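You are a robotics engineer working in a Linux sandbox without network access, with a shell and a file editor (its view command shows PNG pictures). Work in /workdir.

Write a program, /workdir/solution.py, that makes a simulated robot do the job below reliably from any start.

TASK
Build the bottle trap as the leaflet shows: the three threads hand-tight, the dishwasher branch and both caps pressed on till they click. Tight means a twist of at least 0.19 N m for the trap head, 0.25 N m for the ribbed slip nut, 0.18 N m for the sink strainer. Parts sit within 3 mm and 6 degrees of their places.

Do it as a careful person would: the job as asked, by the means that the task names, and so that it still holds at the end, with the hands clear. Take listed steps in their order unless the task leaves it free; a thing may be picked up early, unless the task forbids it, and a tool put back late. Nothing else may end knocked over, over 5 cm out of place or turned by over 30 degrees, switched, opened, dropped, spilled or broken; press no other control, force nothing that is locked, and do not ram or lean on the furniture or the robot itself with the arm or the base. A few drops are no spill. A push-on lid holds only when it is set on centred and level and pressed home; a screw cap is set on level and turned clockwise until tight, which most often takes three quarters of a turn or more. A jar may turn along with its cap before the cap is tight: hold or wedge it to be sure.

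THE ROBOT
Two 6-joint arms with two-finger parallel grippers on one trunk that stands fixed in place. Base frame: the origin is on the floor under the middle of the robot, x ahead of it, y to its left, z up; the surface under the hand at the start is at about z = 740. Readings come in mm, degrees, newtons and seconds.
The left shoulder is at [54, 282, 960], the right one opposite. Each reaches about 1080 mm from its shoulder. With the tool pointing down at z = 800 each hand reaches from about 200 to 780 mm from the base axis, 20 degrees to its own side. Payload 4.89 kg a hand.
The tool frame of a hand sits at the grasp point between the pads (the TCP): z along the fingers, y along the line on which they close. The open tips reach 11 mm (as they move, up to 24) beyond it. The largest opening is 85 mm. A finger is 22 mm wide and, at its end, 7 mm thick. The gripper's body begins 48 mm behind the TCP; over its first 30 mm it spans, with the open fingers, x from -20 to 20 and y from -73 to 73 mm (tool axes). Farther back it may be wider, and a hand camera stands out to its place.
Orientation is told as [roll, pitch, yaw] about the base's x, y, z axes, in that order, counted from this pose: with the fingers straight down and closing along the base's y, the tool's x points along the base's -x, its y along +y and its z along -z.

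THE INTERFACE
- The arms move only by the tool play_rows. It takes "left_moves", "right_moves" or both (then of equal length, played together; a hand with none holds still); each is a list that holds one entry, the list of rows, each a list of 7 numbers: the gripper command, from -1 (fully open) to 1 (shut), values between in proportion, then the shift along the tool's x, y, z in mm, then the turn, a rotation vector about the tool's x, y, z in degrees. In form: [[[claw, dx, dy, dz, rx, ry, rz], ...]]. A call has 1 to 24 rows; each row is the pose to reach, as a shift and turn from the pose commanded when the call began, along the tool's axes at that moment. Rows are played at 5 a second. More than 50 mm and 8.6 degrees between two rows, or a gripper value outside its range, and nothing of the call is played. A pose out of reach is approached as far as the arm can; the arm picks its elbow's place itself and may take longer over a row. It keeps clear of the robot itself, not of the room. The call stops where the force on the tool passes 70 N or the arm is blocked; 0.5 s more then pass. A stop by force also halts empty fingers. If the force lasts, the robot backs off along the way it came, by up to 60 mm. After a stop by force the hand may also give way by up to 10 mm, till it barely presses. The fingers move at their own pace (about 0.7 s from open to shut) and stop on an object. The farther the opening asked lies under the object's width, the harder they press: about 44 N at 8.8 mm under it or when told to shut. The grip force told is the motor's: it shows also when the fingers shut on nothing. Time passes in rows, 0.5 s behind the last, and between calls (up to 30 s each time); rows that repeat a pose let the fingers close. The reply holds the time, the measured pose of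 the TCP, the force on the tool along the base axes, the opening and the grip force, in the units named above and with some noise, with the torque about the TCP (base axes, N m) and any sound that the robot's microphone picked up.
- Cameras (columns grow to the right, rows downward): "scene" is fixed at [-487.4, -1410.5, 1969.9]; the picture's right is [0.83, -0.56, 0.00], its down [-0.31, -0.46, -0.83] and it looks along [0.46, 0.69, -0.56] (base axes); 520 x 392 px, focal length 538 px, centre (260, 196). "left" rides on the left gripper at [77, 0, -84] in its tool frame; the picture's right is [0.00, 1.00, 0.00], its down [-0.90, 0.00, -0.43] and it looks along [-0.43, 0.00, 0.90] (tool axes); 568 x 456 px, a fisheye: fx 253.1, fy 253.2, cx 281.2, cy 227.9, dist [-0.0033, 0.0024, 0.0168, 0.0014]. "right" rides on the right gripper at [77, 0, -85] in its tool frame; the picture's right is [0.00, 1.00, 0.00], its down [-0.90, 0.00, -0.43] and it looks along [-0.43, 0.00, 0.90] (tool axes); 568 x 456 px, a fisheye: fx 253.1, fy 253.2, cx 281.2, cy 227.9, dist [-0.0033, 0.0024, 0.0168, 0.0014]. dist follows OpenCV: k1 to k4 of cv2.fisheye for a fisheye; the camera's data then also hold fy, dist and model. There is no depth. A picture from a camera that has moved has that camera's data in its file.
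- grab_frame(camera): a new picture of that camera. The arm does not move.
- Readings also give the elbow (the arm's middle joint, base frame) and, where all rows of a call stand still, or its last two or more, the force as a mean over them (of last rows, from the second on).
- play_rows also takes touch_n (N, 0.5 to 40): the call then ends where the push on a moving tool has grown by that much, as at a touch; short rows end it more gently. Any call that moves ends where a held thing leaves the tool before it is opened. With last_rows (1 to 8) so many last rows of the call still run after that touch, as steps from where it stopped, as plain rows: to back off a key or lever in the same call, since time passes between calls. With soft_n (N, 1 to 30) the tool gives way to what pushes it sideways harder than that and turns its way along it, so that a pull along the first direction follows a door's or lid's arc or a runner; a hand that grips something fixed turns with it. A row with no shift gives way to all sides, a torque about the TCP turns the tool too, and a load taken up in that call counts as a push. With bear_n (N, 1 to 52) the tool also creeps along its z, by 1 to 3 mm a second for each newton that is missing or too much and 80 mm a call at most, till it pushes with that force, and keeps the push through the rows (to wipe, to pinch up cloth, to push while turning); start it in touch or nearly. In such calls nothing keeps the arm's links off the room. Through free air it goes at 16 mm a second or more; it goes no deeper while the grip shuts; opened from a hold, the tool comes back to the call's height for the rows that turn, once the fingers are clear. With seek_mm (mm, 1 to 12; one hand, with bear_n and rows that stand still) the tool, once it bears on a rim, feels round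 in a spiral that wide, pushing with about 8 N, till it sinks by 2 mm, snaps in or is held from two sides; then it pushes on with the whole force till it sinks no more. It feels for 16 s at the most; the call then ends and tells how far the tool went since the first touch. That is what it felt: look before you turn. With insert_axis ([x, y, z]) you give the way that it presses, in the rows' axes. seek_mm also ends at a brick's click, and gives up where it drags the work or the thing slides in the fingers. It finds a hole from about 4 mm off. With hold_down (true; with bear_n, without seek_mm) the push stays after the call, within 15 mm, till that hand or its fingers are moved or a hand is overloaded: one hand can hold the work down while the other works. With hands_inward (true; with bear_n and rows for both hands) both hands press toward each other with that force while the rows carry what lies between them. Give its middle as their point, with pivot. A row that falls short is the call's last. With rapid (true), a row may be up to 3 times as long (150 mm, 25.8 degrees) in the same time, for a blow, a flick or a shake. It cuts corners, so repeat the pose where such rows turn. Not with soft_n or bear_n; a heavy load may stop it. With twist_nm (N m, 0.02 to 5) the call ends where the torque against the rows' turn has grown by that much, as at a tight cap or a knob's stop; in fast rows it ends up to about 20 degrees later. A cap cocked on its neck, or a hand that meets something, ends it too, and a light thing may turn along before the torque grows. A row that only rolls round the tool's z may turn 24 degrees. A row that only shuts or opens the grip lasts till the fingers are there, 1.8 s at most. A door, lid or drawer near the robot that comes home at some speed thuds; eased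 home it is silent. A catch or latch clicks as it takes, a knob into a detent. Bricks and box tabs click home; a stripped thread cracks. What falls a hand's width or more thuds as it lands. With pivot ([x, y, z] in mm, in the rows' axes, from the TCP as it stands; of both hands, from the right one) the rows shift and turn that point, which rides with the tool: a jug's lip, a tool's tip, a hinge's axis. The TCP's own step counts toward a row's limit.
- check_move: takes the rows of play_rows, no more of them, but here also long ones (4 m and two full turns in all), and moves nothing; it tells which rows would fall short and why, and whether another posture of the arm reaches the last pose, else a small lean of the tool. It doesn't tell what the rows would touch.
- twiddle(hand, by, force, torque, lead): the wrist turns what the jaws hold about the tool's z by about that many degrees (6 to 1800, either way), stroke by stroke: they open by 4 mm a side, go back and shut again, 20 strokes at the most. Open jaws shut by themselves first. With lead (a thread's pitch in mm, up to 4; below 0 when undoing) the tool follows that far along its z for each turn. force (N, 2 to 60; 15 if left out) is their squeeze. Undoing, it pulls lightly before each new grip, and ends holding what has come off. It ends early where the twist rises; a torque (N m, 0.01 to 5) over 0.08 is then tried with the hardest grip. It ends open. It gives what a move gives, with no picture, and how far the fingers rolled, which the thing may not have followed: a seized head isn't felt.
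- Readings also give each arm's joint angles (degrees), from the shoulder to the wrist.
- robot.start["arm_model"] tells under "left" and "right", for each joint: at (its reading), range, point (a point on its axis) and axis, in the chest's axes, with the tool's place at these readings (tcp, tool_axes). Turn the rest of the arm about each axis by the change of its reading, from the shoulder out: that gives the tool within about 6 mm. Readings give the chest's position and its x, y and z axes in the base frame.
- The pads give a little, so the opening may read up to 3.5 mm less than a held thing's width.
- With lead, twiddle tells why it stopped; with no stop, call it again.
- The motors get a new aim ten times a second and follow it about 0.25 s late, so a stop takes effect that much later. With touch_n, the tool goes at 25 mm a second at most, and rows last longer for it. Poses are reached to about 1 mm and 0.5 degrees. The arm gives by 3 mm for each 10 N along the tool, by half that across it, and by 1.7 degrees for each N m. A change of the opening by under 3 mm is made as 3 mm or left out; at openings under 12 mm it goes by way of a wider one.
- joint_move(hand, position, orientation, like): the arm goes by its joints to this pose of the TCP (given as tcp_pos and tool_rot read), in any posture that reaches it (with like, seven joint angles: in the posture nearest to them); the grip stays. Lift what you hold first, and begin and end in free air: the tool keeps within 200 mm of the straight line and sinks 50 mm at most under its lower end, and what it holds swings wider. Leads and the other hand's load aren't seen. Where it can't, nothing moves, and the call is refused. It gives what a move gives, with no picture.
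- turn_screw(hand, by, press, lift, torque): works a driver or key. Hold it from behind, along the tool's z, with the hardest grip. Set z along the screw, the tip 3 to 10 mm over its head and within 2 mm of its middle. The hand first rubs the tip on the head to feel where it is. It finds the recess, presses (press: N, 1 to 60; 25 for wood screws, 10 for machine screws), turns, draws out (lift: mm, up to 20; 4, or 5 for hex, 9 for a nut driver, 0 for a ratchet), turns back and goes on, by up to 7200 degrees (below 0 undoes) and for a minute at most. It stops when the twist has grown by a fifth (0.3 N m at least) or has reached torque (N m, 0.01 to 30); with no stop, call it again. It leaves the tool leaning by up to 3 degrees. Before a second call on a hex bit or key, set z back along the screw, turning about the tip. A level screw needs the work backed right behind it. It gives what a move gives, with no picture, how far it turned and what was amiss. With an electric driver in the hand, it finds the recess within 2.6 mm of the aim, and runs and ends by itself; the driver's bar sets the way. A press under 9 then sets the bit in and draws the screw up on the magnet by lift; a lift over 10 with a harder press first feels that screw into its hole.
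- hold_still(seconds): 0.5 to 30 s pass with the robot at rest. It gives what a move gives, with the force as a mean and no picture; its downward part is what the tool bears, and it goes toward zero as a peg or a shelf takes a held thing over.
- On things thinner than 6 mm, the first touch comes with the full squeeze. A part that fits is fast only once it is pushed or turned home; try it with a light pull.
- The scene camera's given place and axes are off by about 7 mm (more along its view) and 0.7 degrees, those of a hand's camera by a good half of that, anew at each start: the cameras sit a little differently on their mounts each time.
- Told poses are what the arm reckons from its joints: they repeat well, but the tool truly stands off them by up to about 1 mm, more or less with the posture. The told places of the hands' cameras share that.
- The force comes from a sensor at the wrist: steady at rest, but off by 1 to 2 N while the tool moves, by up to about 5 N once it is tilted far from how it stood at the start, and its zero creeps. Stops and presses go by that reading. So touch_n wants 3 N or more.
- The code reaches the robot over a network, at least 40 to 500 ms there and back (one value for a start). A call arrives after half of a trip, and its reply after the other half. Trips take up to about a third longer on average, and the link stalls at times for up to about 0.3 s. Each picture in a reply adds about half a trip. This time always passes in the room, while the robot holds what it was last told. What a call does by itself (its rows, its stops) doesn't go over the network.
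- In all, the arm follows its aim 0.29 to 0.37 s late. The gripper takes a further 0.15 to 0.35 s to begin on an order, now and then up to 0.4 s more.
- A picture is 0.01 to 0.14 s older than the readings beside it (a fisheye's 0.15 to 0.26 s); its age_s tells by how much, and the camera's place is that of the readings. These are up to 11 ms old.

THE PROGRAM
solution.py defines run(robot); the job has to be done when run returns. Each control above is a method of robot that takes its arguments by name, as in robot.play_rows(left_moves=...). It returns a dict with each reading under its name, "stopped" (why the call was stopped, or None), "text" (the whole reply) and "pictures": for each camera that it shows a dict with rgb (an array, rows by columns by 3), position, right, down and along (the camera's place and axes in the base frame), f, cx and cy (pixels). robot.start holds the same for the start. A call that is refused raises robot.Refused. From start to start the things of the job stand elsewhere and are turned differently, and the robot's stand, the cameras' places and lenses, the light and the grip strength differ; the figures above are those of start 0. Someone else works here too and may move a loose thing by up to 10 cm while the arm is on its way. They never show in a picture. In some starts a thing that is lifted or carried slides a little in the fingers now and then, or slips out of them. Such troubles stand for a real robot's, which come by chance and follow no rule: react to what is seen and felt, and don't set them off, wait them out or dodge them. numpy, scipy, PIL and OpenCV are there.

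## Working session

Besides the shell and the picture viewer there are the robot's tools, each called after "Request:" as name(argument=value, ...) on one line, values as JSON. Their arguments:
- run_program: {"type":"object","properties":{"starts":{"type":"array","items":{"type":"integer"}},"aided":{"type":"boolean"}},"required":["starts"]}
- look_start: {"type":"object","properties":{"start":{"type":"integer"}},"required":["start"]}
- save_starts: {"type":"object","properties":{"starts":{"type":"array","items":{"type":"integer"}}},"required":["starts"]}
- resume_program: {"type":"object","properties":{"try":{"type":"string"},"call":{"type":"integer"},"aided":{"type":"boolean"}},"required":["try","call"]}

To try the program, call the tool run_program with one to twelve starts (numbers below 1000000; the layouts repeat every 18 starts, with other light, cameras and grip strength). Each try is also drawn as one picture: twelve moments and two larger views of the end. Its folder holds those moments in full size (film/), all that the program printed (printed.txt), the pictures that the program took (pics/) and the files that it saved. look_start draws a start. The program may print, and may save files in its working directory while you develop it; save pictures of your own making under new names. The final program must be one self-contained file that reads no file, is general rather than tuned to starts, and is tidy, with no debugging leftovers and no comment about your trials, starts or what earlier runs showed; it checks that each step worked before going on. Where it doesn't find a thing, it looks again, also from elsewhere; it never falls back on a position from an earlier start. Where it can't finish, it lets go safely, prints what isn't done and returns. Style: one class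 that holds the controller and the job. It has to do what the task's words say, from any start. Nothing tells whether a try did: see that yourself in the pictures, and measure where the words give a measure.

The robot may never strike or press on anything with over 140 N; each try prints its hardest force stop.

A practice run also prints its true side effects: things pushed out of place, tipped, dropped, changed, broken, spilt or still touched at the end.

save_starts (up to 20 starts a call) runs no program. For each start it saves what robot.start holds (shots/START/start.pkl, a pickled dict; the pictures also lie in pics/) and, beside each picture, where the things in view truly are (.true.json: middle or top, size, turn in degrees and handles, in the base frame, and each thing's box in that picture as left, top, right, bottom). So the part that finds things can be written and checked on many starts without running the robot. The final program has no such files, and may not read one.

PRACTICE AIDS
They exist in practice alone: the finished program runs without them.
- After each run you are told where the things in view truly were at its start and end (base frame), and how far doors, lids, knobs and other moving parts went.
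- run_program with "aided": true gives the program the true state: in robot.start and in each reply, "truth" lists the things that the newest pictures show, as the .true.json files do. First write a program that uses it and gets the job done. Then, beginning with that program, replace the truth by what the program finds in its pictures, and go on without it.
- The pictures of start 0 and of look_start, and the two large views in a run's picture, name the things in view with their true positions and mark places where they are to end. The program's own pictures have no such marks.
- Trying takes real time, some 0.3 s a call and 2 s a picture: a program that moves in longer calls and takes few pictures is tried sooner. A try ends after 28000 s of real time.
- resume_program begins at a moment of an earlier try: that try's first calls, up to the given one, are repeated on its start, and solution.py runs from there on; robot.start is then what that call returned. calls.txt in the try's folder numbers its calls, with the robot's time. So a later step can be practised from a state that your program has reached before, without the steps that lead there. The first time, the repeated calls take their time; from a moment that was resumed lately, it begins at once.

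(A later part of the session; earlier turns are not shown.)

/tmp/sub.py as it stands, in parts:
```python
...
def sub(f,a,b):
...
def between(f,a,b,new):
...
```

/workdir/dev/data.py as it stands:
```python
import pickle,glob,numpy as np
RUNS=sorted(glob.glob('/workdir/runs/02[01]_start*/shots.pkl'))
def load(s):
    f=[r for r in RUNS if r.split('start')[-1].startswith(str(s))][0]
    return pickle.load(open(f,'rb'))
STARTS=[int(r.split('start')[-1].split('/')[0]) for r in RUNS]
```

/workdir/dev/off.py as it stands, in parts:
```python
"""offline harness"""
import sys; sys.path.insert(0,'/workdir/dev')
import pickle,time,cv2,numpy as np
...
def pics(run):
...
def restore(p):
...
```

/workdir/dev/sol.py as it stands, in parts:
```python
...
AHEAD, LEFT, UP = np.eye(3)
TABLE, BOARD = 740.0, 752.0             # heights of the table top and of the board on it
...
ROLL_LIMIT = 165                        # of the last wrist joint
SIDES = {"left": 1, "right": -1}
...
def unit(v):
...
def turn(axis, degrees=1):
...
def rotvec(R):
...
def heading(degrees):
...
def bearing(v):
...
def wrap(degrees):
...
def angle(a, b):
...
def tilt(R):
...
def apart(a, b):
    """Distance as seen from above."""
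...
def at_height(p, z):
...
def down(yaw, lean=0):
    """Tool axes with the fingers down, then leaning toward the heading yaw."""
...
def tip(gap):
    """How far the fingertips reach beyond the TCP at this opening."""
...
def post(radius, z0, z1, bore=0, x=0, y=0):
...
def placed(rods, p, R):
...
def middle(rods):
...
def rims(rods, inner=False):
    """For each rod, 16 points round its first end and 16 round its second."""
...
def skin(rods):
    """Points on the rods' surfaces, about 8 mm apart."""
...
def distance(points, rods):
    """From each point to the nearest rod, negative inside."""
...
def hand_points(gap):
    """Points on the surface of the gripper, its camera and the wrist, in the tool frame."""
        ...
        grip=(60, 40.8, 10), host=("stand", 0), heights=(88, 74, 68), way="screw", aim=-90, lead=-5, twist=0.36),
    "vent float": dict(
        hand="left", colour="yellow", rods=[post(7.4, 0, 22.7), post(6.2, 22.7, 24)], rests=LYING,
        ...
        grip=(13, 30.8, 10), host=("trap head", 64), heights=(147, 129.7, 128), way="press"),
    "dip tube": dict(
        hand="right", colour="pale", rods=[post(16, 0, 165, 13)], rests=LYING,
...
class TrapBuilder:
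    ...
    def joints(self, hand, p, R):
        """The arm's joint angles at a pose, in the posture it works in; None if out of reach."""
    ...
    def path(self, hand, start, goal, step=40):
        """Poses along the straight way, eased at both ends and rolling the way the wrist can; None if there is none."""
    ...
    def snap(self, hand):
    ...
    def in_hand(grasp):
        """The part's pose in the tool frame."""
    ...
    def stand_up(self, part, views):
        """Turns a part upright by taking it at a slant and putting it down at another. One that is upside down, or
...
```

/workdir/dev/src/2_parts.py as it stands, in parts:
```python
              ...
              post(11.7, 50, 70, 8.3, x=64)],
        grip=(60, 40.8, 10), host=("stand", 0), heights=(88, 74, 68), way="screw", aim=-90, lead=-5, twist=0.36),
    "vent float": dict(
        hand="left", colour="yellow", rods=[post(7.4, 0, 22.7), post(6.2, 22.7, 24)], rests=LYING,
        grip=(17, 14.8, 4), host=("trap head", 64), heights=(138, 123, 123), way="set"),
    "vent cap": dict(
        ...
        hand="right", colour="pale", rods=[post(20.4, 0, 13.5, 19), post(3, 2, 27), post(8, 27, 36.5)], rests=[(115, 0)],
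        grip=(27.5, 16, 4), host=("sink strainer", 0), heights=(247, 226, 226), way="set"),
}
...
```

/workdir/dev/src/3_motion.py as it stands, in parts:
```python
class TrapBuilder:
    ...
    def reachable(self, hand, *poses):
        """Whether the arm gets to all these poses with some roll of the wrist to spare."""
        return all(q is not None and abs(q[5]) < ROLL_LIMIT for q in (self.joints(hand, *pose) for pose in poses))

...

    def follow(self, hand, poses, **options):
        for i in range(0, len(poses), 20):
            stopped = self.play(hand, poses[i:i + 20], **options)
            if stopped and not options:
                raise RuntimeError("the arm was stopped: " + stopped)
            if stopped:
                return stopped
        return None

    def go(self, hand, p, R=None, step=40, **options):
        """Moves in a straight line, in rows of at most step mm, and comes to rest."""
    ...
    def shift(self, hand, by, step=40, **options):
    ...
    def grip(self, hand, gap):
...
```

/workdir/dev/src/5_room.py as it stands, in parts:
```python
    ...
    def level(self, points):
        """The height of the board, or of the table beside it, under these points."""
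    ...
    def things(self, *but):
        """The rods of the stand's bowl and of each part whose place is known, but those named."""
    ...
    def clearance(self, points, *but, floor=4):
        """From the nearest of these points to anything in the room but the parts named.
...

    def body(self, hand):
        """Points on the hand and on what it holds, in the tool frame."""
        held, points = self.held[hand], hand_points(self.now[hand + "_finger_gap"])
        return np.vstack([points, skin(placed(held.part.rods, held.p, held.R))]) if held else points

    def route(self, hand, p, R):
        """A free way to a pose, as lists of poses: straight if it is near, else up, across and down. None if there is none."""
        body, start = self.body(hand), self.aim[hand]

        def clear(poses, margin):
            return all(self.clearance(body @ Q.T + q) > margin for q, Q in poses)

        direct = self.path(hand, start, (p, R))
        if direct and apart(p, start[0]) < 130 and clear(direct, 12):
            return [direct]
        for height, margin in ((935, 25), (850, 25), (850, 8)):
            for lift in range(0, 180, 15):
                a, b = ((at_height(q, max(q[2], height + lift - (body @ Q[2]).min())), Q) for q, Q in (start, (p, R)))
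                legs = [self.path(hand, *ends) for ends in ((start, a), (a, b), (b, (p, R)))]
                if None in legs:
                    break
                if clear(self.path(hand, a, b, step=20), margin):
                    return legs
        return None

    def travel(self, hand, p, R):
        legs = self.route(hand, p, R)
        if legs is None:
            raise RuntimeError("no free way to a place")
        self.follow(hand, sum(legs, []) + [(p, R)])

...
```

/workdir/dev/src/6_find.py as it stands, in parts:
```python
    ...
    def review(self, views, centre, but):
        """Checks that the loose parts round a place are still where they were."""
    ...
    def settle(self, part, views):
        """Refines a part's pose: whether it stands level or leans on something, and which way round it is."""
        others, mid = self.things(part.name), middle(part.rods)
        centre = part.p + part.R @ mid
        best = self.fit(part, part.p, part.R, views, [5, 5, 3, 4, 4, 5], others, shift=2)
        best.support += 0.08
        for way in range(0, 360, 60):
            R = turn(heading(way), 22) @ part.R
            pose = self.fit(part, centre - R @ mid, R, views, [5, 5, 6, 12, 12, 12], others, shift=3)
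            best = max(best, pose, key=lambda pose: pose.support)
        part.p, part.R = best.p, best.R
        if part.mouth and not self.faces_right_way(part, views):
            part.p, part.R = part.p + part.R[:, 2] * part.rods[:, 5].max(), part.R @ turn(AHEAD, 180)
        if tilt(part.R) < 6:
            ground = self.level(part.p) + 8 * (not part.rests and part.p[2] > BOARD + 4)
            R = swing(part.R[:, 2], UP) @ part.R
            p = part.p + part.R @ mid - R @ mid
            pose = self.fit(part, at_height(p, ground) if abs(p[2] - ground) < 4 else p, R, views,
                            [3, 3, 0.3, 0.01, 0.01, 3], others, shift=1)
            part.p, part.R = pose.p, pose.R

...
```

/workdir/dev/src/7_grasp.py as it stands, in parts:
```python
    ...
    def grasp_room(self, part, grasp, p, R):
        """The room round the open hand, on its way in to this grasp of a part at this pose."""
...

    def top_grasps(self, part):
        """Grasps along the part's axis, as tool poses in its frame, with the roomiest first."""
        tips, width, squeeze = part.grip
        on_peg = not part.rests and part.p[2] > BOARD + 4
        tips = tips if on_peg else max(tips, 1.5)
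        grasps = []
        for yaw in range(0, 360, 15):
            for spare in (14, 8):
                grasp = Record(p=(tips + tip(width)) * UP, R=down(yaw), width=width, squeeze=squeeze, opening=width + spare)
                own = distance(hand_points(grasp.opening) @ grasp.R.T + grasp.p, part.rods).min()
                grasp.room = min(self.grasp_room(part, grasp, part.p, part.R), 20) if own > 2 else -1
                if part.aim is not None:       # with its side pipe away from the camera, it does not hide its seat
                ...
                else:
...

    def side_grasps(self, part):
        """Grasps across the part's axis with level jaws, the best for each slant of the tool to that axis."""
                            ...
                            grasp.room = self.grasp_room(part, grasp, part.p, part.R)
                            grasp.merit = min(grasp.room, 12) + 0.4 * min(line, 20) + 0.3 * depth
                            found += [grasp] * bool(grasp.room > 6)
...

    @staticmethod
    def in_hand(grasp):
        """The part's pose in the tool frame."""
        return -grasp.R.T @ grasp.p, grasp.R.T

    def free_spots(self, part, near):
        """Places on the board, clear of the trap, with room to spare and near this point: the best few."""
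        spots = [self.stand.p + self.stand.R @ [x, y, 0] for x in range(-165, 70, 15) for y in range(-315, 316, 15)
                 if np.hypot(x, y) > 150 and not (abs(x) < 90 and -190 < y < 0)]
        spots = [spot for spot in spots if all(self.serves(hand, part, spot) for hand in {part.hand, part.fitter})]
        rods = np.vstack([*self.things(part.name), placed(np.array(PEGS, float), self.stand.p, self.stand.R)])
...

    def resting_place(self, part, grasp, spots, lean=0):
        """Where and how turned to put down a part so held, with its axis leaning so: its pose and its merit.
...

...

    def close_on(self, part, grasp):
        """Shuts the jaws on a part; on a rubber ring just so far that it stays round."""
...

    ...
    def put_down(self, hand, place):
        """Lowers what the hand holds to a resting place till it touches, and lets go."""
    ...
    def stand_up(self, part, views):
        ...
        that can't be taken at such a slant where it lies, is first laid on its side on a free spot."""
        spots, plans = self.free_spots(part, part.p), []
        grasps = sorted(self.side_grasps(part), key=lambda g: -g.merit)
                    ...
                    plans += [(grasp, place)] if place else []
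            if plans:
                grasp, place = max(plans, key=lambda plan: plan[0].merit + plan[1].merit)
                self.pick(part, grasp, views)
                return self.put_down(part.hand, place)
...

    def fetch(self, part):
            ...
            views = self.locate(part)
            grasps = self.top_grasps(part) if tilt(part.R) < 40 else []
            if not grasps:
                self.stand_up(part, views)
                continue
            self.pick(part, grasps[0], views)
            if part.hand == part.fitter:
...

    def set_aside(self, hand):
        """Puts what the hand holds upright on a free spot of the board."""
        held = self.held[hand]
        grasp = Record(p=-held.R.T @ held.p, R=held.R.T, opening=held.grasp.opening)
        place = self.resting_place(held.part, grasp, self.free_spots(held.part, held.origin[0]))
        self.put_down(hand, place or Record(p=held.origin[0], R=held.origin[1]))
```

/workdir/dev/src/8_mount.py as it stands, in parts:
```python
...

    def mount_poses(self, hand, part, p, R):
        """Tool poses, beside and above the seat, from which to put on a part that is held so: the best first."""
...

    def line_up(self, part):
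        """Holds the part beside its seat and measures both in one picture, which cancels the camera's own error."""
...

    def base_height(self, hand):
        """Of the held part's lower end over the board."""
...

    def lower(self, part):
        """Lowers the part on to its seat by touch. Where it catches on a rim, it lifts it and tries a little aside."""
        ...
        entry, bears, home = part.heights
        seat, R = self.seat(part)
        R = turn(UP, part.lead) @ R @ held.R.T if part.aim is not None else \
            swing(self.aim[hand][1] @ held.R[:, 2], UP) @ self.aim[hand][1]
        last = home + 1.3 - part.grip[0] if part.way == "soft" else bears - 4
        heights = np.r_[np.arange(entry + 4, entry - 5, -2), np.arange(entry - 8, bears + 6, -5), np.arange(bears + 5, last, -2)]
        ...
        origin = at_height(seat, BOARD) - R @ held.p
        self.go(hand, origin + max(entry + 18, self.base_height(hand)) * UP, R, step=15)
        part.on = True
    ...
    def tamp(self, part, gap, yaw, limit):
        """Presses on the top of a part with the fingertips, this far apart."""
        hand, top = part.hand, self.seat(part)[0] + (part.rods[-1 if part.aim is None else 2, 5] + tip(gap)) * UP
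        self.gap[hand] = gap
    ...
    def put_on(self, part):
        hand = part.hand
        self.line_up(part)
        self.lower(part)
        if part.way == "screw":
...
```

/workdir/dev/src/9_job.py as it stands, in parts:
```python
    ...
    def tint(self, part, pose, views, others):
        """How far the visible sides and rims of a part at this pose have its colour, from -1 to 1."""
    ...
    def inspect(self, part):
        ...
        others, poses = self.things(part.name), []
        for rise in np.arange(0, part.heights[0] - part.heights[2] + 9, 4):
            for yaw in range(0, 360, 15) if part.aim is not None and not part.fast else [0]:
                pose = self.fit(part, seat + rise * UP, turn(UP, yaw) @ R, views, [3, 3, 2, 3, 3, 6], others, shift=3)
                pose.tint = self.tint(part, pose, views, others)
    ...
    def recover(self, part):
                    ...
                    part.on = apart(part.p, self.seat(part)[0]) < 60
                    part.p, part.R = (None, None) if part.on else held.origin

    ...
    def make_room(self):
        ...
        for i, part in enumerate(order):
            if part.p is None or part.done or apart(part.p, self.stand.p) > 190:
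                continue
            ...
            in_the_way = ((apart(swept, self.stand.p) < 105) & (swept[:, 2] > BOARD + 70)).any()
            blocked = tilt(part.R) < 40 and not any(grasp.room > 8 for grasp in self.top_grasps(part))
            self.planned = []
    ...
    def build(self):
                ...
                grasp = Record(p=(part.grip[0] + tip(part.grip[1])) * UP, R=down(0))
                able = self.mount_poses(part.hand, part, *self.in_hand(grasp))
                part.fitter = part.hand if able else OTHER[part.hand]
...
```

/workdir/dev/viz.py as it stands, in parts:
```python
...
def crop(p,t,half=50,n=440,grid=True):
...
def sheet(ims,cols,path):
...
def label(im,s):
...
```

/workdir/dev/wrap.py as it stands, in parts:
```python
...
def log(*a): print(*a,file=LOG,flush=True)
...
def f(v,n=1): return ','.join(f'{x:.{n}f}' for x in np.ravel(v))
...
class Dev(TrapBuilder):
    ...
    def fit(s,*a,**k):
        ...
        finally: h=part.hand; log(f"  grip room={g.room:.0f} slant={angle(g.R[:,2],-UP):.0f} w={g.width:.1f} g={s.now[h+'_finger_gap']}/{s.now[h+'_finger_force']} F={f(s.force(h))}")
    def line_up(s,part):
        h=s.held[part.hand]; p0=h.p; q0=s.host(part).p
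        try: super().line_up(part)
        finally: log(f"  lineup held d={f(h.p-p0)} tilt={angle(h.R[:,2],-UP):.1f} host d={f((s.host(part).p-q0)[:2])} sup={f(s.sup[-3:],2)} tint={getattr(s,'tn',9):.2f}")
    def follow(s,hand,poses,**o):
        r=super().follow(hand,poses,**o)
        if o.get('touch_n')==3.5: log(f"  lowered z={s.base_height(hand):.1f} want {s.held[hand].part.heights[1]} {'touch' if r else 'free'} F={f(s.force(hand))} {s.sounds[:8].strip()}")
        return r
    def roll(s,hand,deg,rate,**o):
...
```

View /tmp/a.png

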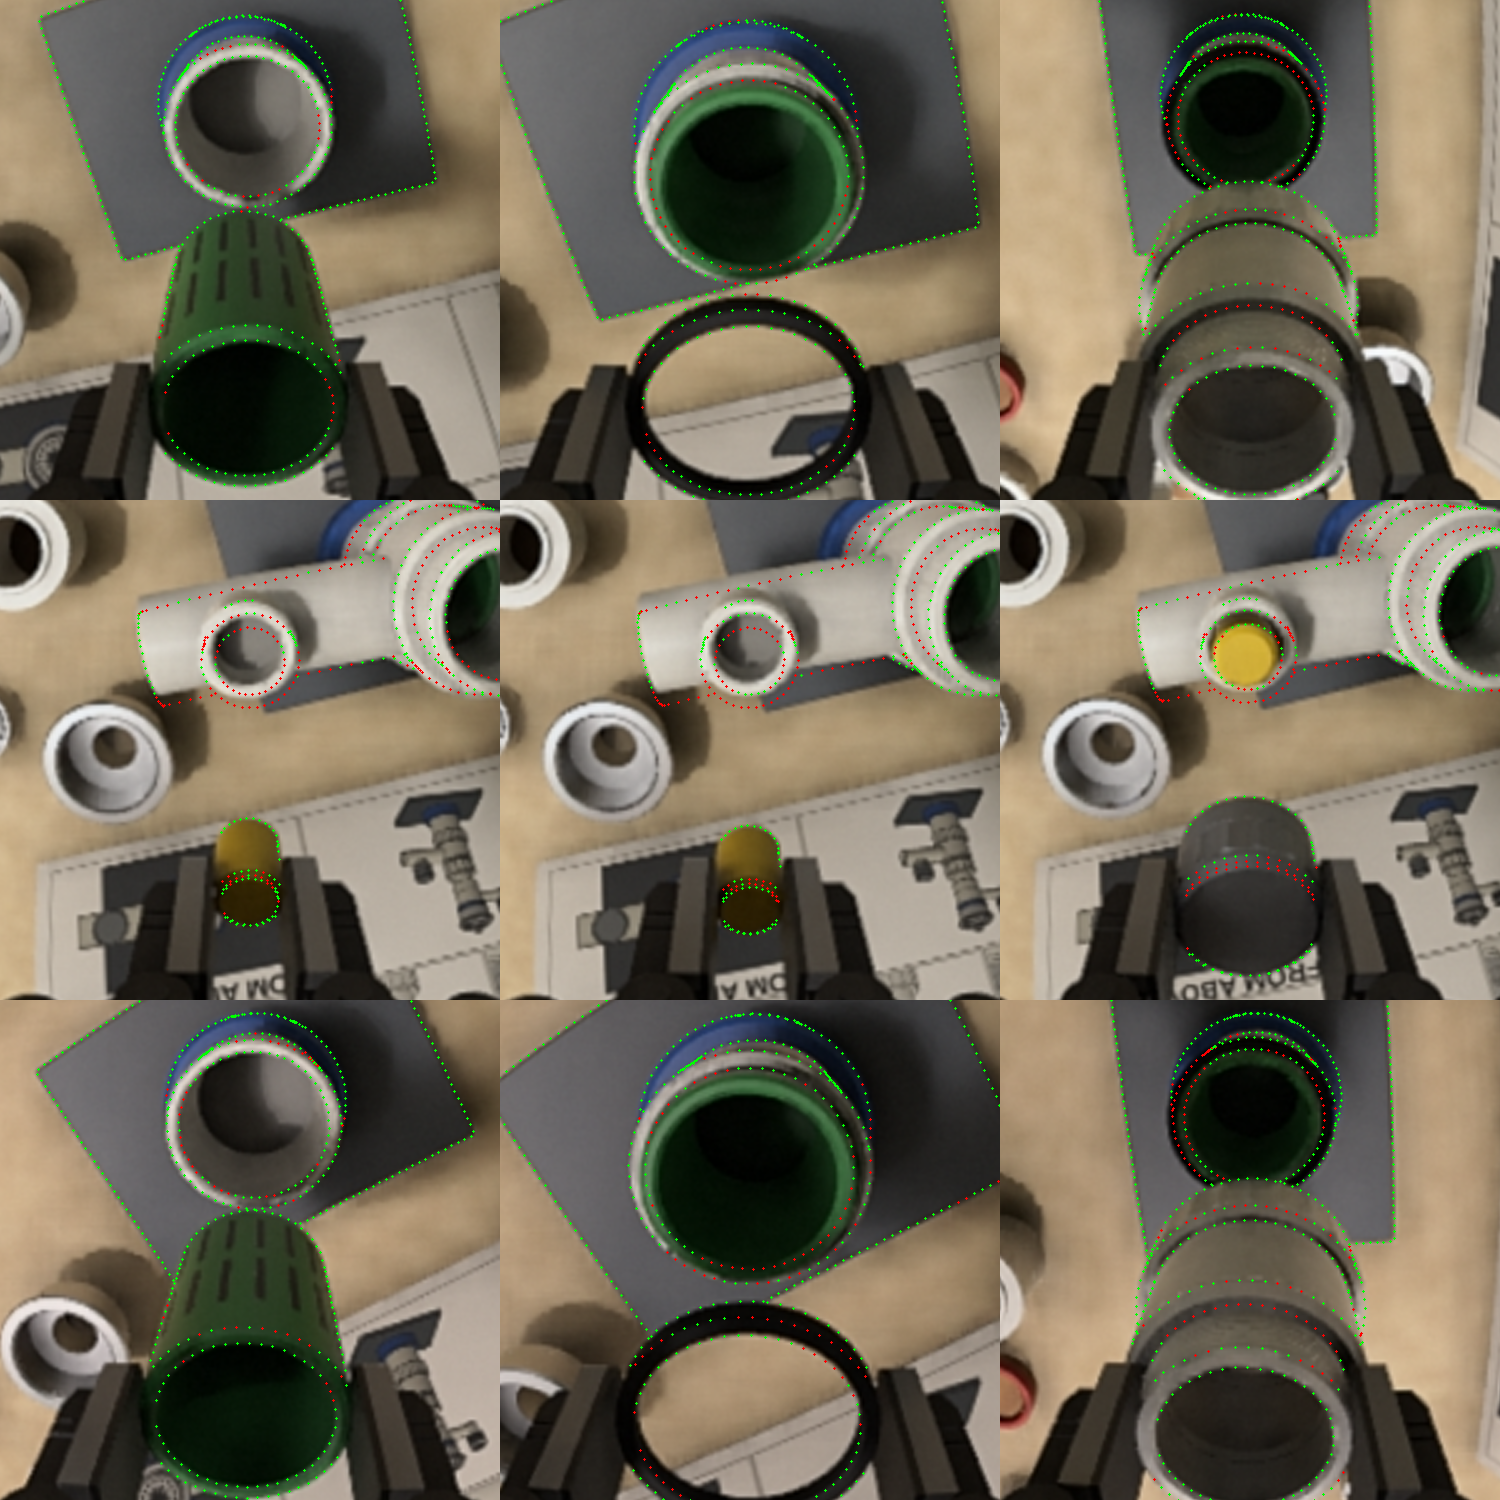

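```bash
cd /workdir; cat > /tmp/b.py <<'EOF'
import sys; sys.path.insert(0,'/workdir/dev')
from off import *
from viz import crop
ims=[]
P=pics('022_start194')
for i,p in enumerate(P):
    if p['tag']=='vent float' and ('take' in p['where'] or 'locate' in p['where'] and 'look_at' in p['where']) and i in (35,36,37,53,54,55,56,57,58,59,60,61,62,63,64,65,66,67,68,69,70,71,72,73,74):
        t=p['T']['vent float']; ims.append(label(crop(p,t['centre'],22,280,False)[0],f"{i} t{t['tilt']} y{t['yaw']}"))
sheet(ims[:18],6,'/tmp/a.png')
P=pics('022_start180'); c,v=restore(P[-1]); part=c.parts['dip tube']
def pick(part,g,v):
    c.held['right']=h=Record(part=part,grasp=g); h.p,h.R=c.in_hand(g); c.aim['right']=(part.p+part.R@g.p+44*UP,part.R@g.R); part.p=None
def put(hand,place):
    h=c.held[hand]; R=place.R@h.R.T; p=place.p-R@h.p+40*UP; print(c.aim[hand][0],c.aim[hand][1].round(2),c.joints(hand,*c.aim[hand]),p,R.round(2),c.joints(hand,p,R),[c.joints(hand,p+z*UP,R) for z in(60,140)])
    print(c.path(hand,(c.aim[hand][0]+100*UP,c.aim[hand][1]),(p+100*UP,R)) is None)
c.pick=pick; c.put_down=put; c.stand_up(part,[])
EOF
OMP_NUM_THREADS=1 python3 /tmp/b.py
```

```text
[ 539.86818656 -252.7998863   814.93834887] [[ 0.    1.    0.  ]
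 [ 0.98 -0.    0.18]
 [ 0.18 -0.   -0.98]] [ -1.13135646  18.69405719 123.36011718 141.86646933  79.8841674
  88.93142072] [421.18874388 135.23460423 941.94449728] [[-0.17 -0.05  0.98]
 [ 0.01 -1.   -0.05]
 [ 0.98  0.    0.17]] [ 64.38742945  65.76401498  80.40362576 260.64312564 155.22017464
 157.54487564] [array([ 64.38742945,  59.13677592,  82.93077351, 256.54303433,
       155.22017464, 157.54487564]), array([ 64.38742945,  50.97783424,  84.34744676, 249.80076591,
       155.22017464, 157.54487564])]
True
```

View /tmp/a.png

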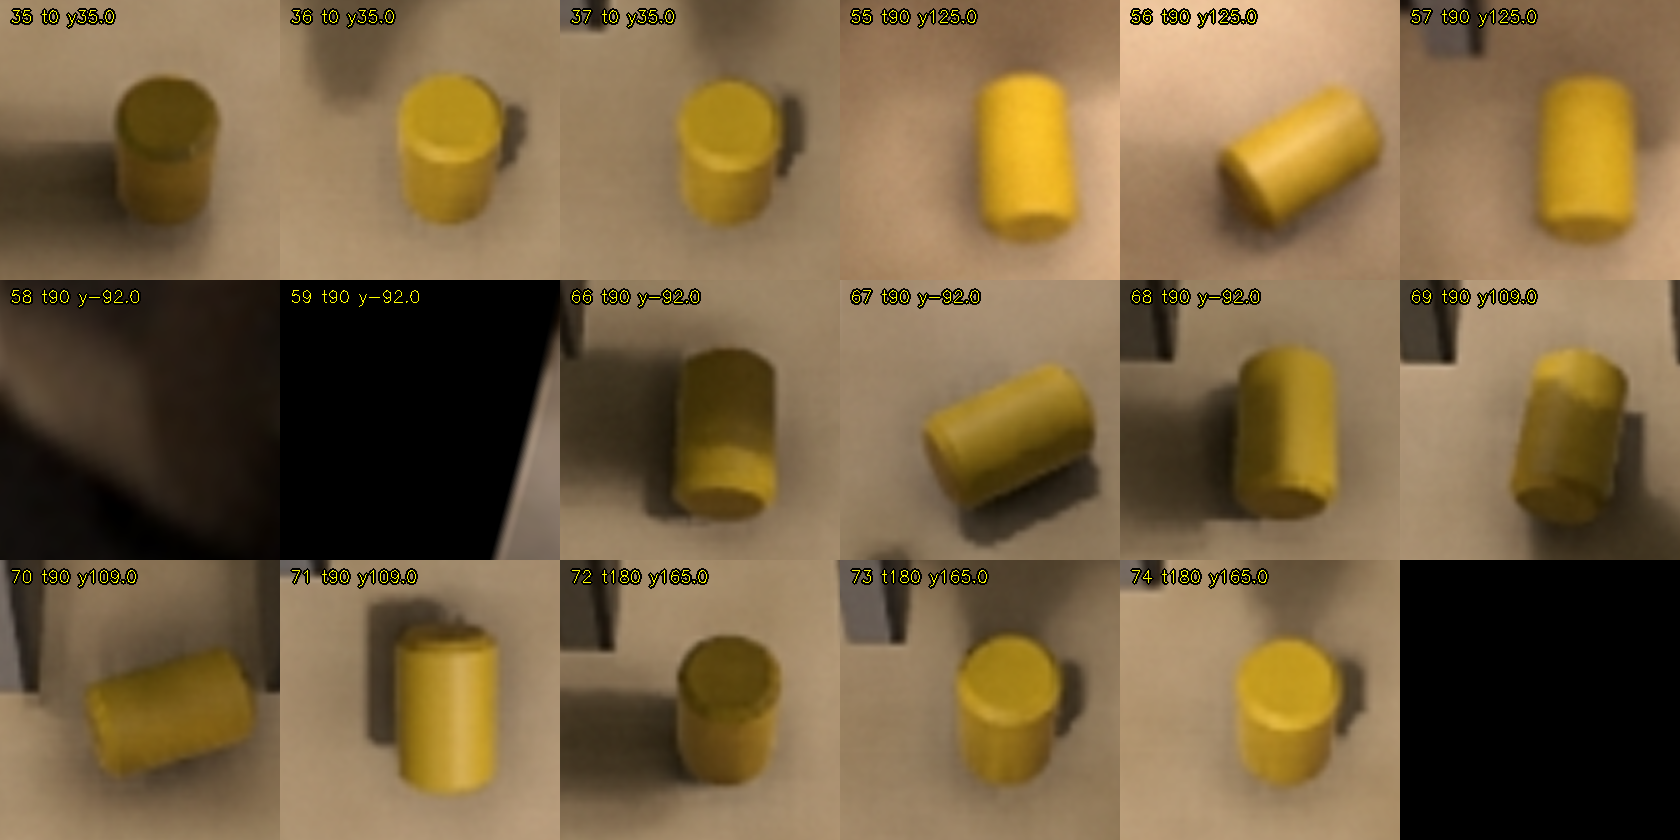

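```bash
cd /workdir; PYTHONPATH=/tmp python3 - <<'EOF'
from sub import *
sub('2_parts.py','rods=[post(7.4, 0, 22.7), post(6.2, 22.7, 24)]','rods=[post(7.4, 1.3, 22.7), post(6.2, 0, 24)]')
sub('2_parts.py','grip=(17, 14.8, 4)','grip=(17, 14.8, 8)')
sub('2_parts.py','grip=(27.5, 16, 4)','grip=(27.5, 16, 8)')
sub('2_parts.py','aim=-90, lead=-5,','aim=-90,')
between('5_room.py','    def route(','    def travel(','''    def route(self, hand, p, R, start=None, load=None):
        """A free way to a pose, as lists of poses: straight if it is near, else up, across and down. None if there is none.
        To plan ahead, give the pose to start from and what the hand will hold then."""
        body, start = self.body(hand, load), start or self.aim[hand]

        def clear(poses, margin):
            return all(self.clearance(body @ Q.T + q, load and load.part.name) > margin for q, Q in poses)

        direct = self.path(hand, start, (p, R))
        if direct and apart(p, start[0]) < 130 and clear(direct, 12):
            return [direct]
        for height, margin in ((935, 25), (850, 25), (850, 8)):
            for lift in range(0, 200, 20):
                a, b = ((at_height(q, max(q[2], height + lift - (body @ Q[2]).min())), Q) for q, Q in (start, (p, R)))
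                legs = [self.path(hand, *ends) for ends in ((start, a), (a, b), (b, (p, R)))]
                if None in legs:
                    break
                if clear(self.path(hand, a, b, step=20) or legs[1], margin):
                    return legs if clear(legs[2], 3) else None
        return None

''')
sub('5_room.py','''    def body(self, hand):
        """Points on the hand and on what it holds, in the tool frame."""
        held, points = self.held[hand],''','''    def body(self, hand, load=None):
        """Points on the hand and on what it holds, in the tool frame."""
        held, points = load or self.held[hand],''')
sub('3_motion.py','''with some roll of the wrist to spare."""
        return all(q is not None and abs(q[5]) < ROLL_LIMIT for q in (self.joints(hand, *pose) for pose in poses))''','''with its wrist at ease."""
        return all(q is not None and q[3] < 215 and 25 < q[4] < 155 and abs(q[5]) < ROLL_LIMIT
                   for q in (self.joints(hand, *pose) for pose in poses))''')
between('7_grasp.py','    def top_grasps(','    def side_grasps(','''    def top_grasp(self, part, room=3):
        """The best grasp along the part's axis with so much room, as a tool pose in the part's frame; None if there is none."""
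        tips, width, squeeze = part.grip
        on_peg = not part.rests and part.p[2] > BOARD + 4 and not part.on
        tips = tips if on_peg else max(tips, 1.5)
        present, grasps = bearing(-self.aim[part.hand][1][:, 0]), []
        for yaw in range(0, 360, 15):
            for spare in (14, 8):
                grasp = Record(p=(tips + tip(width)) * UP, R=down(yaw), width=width, squeeze=squeeze, opening=width + spare)
                grasp.room = min(self.grasp_room(part, grasp, part.p, part.R), 20)
                if grasp.room < room or distance(hand_points(grasp.opening) @ grasp.R.T + grasp.p, part.rods).min() < 2:
                    continue
                grasp.merit = min(grasp.room, 12) + 0.2 * grasp.room + 0.4 * spare
                if part.aim is None:
                    grasp.merit -= 0.01 * abs(wrap(bearing(part.R @ heading(yaw)) - present))
                else:       # with its side pipe away from the camera, the part does not hide its seat
                    grasp.merit += 4 * heading(yaw)[0] - 30 * (not self.mount_poses(part.fitter, part, self.load(part, grasp)))
                grasps.append(grasp)
        return next((grasp for grasp in sorted(grasps, key=lambda g: -g.merit)
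                     if self.route(part.hand, *self.approach(part, grasp))), None)

''')
between('7_grasp.py','    @staticmethod\n    def in_hand','    def free_spots','''    @staticmethod
    def load(part, grasp):
        """A part as it will sit in the hand: its pose in the tool frame, and where it came from."""
        return Record(part=part, grasp=grasp, p=-grasp.R.T @ grasp.p, R=grasp.R.T, origin=Record(p=part.p, R=part.R))

    @staticmethod
    def approach(part, grasp, back=45):
        return part.p + part.R @ (grasp.p - back * grasp.R[:, 2]), part.R @ grasp.R

''')
between('7_grasp.py','    def resting_place(','    def close_on(','''    def resting_place(self, load, start, lean=0):
        """Where and how turned to put down a load that is carried from start, with its axis leaning so; None if nowhere.
        A part that is laid on its side is best taken again if its top points to the robot."""
        part, places = load.part, []
        grasp, outside = Record(p=-load.R.T @ load.p, R=load.R.T, opening=load.grasp.opening), skin(part.rods)
        jaws = grasp.R[:, 1]
        for rank, spot in enumerate(self.free_spots(part, load.origin.p)):
            for yaw in range(0, 360, 30):
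                R = turn(UP, yaw) @ turn(jaws, lean * np.sign(np.cross(grasp.R[:, 2], jaws) @ UP + 1e-9))
                points = outside @ R.T
                p = spot - at_height(R @ middle(part.rods[:1]), points[:, 2].min())
                room = min(self.grasp_room(part, grasp, p, R), 14)
                around = room > 6 and self.clearance((points + p)[points[:, 2] + p[2] > BOARD + 6], part.name, floor=99)
                if around > 12:
                    merit = room - 2 * rank + min(around, 40) / 4 - 5 * (lean > 45) * (1 + R[0, 2])
                    places.append(Record(p=p, R=R, merit=merit - 0.01 * np.linalg.norm(rotvec(start[1].T @ R @ grasp.R))))
            if len(places) > 5 and max(place.merit for place in places) > 20 - 2 * rank:
                break
        return next((place for place in sorted(places, key=lambda place: -place.merit)[:8]
                     if self.route(part.hand, place.p + place.R @ grasp.p + 40 * UP, place.R @ grasp.R, start, load)), None)

    def take(self, part, grasp, views):
        """Looks once more from just above the part, then goes down by touch and grips it."""
        hand = part.hand
        self.gap[hand] = min(grasp.opening, 85)
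        self.travel(hand, *self.approach(part, grasp))
        view, others, give = self.snap(hand), self.things(part.name), 1 if tilt(part.R) > 1 else 0.01
        check = self.fit(part, part.p, part.R, [view], [6, 6, 0.1, give, give, 3], others, shift=5)
        if check.support < 0.3 or apart(self.approach(check, grasp, 0)[0], self.approach(part, grasp, 0)[0]) > 3.5:
            raise RuntimeError("it is no longer where it was")
        self.review([view], part.p, part.name)
        if self.grasp_room(part, grasp, part.p, part.R) < 2:
            raise RuntimeError("something has come in the way")
        pose = self.fit(part, part.p, part.R, views + [view], [3, 3, 0.1, give, give, 2], others, shift=1)
        part.p, part.R = pose.p, pose.R
        self.go(hand, *self.approach(part, grasp, 25))
        if self.go(hand, *self.approach(part, grasp, 0), step=5, touch_n=5):
            raise RuntimeError("the fingers met something on the way to it")
        self.close_on(part, grasp)
        self.held[hand], part.p = self.load(part, grasp), None

    def pick(self, part, grasp, views):
        self.take(part, grasp, views)
        self.shift(part.hand, 14 * UP, step=4)
        self.shift(part.hand, 30 * UP, step=15)

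''')
between('7_grasp.py','        spots, plans = self.free_spots','            if plans:','''        grasps, plans = sorted(self.side_grasps(part), key=lambda g: -g.merit), []
        for lean in (90,) if tilt(part.R) > 135 else (0, 10, tilt(part.R)):
            for grasp in grasps:
                if len(plans) < 3 and abs(angle(grasp.R[:, 2], -UP) - lean) < min(55 + 0.6 * part.rods[:, 5].max(), 92):
                    p, R = self.approach(part, grasp, 0)
                    place = self.resting_place(self.load(part, grasp), (p + 44 * UP, R), lean)
                    if place and self.route(part.hand, *self.approach(part, grasp)):
                        plans.append((grasp, place))
''')
sub('7_grasp.py','grasp.merit = min(grasp.room, 12) + 0.4 * min(line, 20) + 0.3 * depth','grasp.merit = min(grasp.room, 12) + 0.4 * min(line, 20) + 0.3 * depth - 0.1 * abs(abs(slant) - 50)')
sub('7_grasp.py','''            grasps = self.top_grasps(part) if tilt(part.R) < 40 else []
            if not grasps:''','''            grasp = tilt(part.R) < 40 and self.top_grasp(part)
            if not grasp:''')
sub('7_grasp.py','self.pick(part, grasps[0], views)','self.pick(part, grasp, views)')
between('7_grasp.py','    def set_aside(',None,'''    def set_aside(self, hand):
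        """Puts what the hand holds upright on a free spot of the board, or else back where it was."""
        self.put_down(hand, self.resting_place(self.held[hand], self.aim[hand]) or self.held[hand].origin)

''')
between('8_mount.py','    def mount_poses(','    def base_height(','''    def mount_poses(self, hand, part, load):
        """Tool poses, beside and above the seat, from which to put on a part that is held so: the best first."""
        seat, upright = self.seat(part)
        options = []
        for yaw in range(0, 360, 15) if part.aim is None else [part.lead]:
            R = turn(UP, yaw) @ upright @ load.R.T
            home, points = seat - R @ load.p, hand_points(part.grip[1] + 10) @ R.T
            above = home + (part.heights[0] - part.heights[2] + 16) * UP
            beside = above - 40 * unit(at_height(R[:, 0], 0))
            if self.reachable(hand, (home, R), (above + 4 * UP, R), (beside + 10 * UP, R)):
                room = self.clearance((points + home)[points[:, 2] > points[:, 2].min() + 15], part.name)
                roll = self.joints(hand, home, R)[5] * -SIDES[hand]
                options.append((min(room, 10) - abs(roll + 100 * (part.way == "screw")) / 60, beside, R))
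        return [option[1:] for option in sorted(options, key=lambda option: -option[0])]

    def hover(self, part):
        hand = part.hand
        for p, R in self.mount_poses(hand, part, self.held[hand]):
            while self.clearance(self.body(hand) @ R.T + p) < 9:
                p = p + 3 * UP
            if self.route(hand, p, R):
                return self.travel(hand, p, R)
        raise RuntimeError("its seat is out of reach")

    def line_up(self, part):
        """Measures the held part and its seat in one picture, which cancels the camera's own error. Returns the seat."""
        held, host, view = self.held[part.hand], self.host(part), self.snap(part.hand)
        p, R, give = view.tcp + view.R @ held.p, view.R @ held.R, 2 if part.rods[0, 5] > 100 else 0.01
        pose = self.fit(part, p, R, [view], [5, 1.5, 0.05, give, give, 2], shift=7, axes=view.R)
        askew = self.fit(part, p, R, [view], [5, 1.5, 0.5, 1, 8, 2], shift=7, axes=view.R)
        if askew.support > pose.support + 0.05 and angle(askew.R[:, 2], R[:, 2]) > 3:
            pose = askew
        if pose.support < 0.3 or self.tint(part, pose, [view], ()) < -0.2:
            raise RuntimeError("it does not show in the hand as it was taken")
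        held.p, held.R = (pose.p - view.tcp) @ view.R, view.R.T @ pose.R
        if angle(held.R[:, 2], -UP) > 3 or apart(held.p + held.R[:, 2] * part.grip[0], 0 * UP) > 2.2:
            raise RuntimeError("it has slid in the fingers")
        others = self.things(host.name)[host is self.stand:] + [placed(part.rods, pose.p, pose.R)]
        pose = self.fit(host, host.p, host.R, [view], [3, 3, 0.05, 0.01, 0.01, 1], others, shift=5)
        if pose.support < 0.3:
            raise RuntimeError("its seat is not to be seen")
        host.p, host.R = pose.p, pose.R
        seat = self.seat(part)[0]
        socket = Record(rods=host.rods[apart(host.rods[:, :3], part.host[1] * AHEAD) < 1][-2:])
        pose = self.fit(socket, host.p, host.R, [view], [2, 2, 0.05, 0.01, 0.01, 0.01], others, shift=4)
        return seat + (pose.p - host.p) * (pose.support > 0.4)

''')
sub('8_mount.py','def lower(self, part):','def lower(self, part, seat):')
sub('8_mount.py','''        seat, R = self.seat(part)
        R = turn(UP, part.lead) @ R @ held.R.T if''','''        R = turn(UP, part.lead) @ self.seat(part)[1] @ held.R.T if''')
sub('8_mount.py','last = home + 1.3 - part.grip[0] if part.way','last = home + 1.3 + max(0, tip(part.grip[1]) - held.p[2]) if part.way')
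sub('8_mount.py','max(entry + 18, self.base_height(hand))','max(entry + 16, self.base_height(hand))')
sub('8_mount.py','''        self.line_up(part)
        self.lower(part)''','''        self.hover(part)
        self.lower(part, self.line_up(part))''')
sub('8_mount.py','(part.rods[-1 if part.aim is None else 2, 5] + tip(gap))','(part.rods[:3, 5].max() + tip(gap))')
sub('9_job.py','''            for yaw in range(0, 360, 15) if part.aim is not None and not part.fast else [0]:
                pose = self.fit(part, seat + rise * UP, turn(UP, yaw) @ R, views, [3, 3, 2, 3, 3, 6], others, shift=3)''','''            for yaw in [0] if part.aim is None else range(-9, 10, 3) if part.fast else range(0, 360, 8):
                pose = self.fit(part, seat + rise * UP, turn(UP, yaw) @ R, views, [3, 3, 2, 3, 3, 6], others, shift=3)''')
sub('9_job.py','for rise in np.arange(0, part.heights[0] - part.heights[2] + 9, 4):','for rise in [0] if part.aim is not None and part.fast else np.arange(0, part.heights[0] - part.heights[2] + 9, 4):')
sub('9_job.py','(None, None) if part.on else held.origin','(None, None) if part.on else (held.origin.p, held.origin.R)')
sub('9_job.py','''        grasps = self.top_grasps(part)
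        if not grasps:
            raise RuntimeError("there is no room to take it")
        self.take(part, grasps[0], views)''','''        grasp = self.top_grasp(part)
        if not grasp:
            raise RuntimeError("there is no room to take it")
        self.take(part, grasp, views)''')
sub('9_job.py','not any(grasp.room > 8 for grasp in self.top_grasps(part))','not self.top_grasp(part, room=min(8, 5 + part.grip[0]))')
sub('9_job.py','self.mount_poses(part.hand, part, *self.in_hand(grasp))','self.mount_poses(part.hand, part, self.load(part, grasp))')
sub('9_job.py','if part.p is None or part.done or apart(part.p, self.stand.p) > 190:','if part.p is None or part.done or not part.rests or apart(part.p, self.stand.p) > 190:')
sub('9_job.py','room=min(8, 5 + part.grip[0])','room=8')
between('6_find.py','        best = self.fit(part, part.p, part.R, views, [5, 5, 3, 4, 4, 5]','        part.p, part.R = best.p','''        best = self.fit(part, part.p, part.R, views, [5, 5, 3, 2, 2, 5], others, shift=2)
        best.support += 0.08
        reach = np.linalg.norm(rims(part.rods) - mid, axis=2).max()
        around = at_height(centre, BOARD + 8) + reach * np.array([heading(way) for way in range(0, 360, 20)])
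        propped = np.ptp(self.level(around)) > 0 or self.clearance(around, part.name, floor=99) < 3
        for way in range(0, 360 * propped, 60):
''' + '''            R = turn(heading(way), 22) @ part.R
            pose = self.fit(part, centre - R @ mid, R, views, [5, 5, 6, 12, 12, 12], others, shift=3)
            best = max(best, pose, key=lambda pose: pose.support)
''')
EOF
python3 - <<'EOF'
s=open('/workdir/dev/wrap.py').read()
a=s.index("    def line_up"); b=s.index("    def follow")
s=s[:a]+'''    def line_up(s,part):
        h=s.held[part.hand]; p0=h.p; q0=s.seat(part)[0]; r=q0; p,R=s.pose(part.hand)
        try: r=super().line_up(part); return r
        finally:
            t=s.robot.T.get(part.name); q=rims(part.rods).reshape(-1,3)
            tr=f" true d={f((t['centre']-p)@R-p0-h.grasp.R.T@(q.max(0)+q.min(0))/2,0)} t{t['tilt']}" if t else ''
            log(f"  lineup held d={f(h.p-p0)} tilt={angle(h.R[:,2],-UP):.1f}{tr} seat d={f((r-q0)[:2])} sup={f(s.sup[-4:],2)} tint={getattr(s,'tn',9):.2f}")
'''+s[b:]
open('/workdir/dev/wrap.py','w').write(s)
s=open('/tmp/g.py').read()
s=s.replace("g=c.top_grasps(part); m=g and c.mount_poses(part.hand,part,*c.in_hand(g[0]))","g=c.top_grasp(part); m=g and c.mount_poses(part.hand,part,c.load(part,g))").replace("if not g or g[0].room<9 or not m: print(s,n,len(g),g and round(g[0].room),len(m),","if not g or g.room<9 or not m: print(s,n,g and round(g.room),m and len(m),")
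s=s.replace("    t0=time.time()\n","    t0=time.time()\n    if n=='catch cup': part.p=None; continue\n")
open('/tmp/g.py','w').write(s)
EOF
sh dev/build.sh; export OMP_NUM_THREADS=1; (python3 /tmp/g.py 108 110 113 > /tmp/o1 2>&1 & python3 /tmp/g.py 115 117 119 > /tmp/o2 2>&1; wait); cat /tmp/o1 /tmp/o2
```

```text
108 trap head 96 slant 40 w 40.8 room 12 merit 18 p [-1.  9. 84.] [-30. 300.   0.] t0 m23 2.2
108 dip tube 89 slant 50 w 32.0 room 12 merit 22 p [-14.  -2. 159.] [-150.  -15.    0.] t0 m23 3.9
108 spigot cap 6 22 0.3
110 trap head 96 slant 60 w 40.8 room 13 merit 16 p [-2. 15. 82.] [-15. 255.   0.] t0 m23 2.3
110 spigot cap 91 slant 70 w 24.8 room 11 merit 18 p [-18.   0.  19.] [-166.  -14.    2.] t10 m18 9.0
113 trap head 113 slant 80 w 40.8 room 12 merit 18 p [-1.  9. 75.] [-15. 270.   0.] t0 m23 1.9
113 vent cap 82 slant 60 w 30.8 room 6 merit 11 p [-19.   0.  24.] [ 15. 317.   3.] t10 m22 4.1
113 strainer gasket 9 22 0.3
115 spigot cap 93 slant 80 w 24.8 room 12 merit 18 p [-19.   0.  11.] [-156. -315.   13.] t93 m22 8.4
117 trap head 97 slant 70 w 40.8 room 18 merit 18 p [-2. 13. 78.] [-15. 210.   0.] t0 m23 1.8
117 dip tube 90 slant 70 w 32.0 room 12 merit 19 p [-18.   2. 159.] [-150.  -15.    0.] t0 m23 3.8
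117 spigot cap 16 [] 0.2
119 trap head 95 slant 40 w 40.8 room 17 merit 18 p [-1.  9. 84.] [-15. 225.   0.] t0 m23 1.8
119 vent cap 90 slant 70 w 30.8 room 12 merit 20 p [-14.   1.  24.] [-60. 315.   0.] t0 m20 7.1
```

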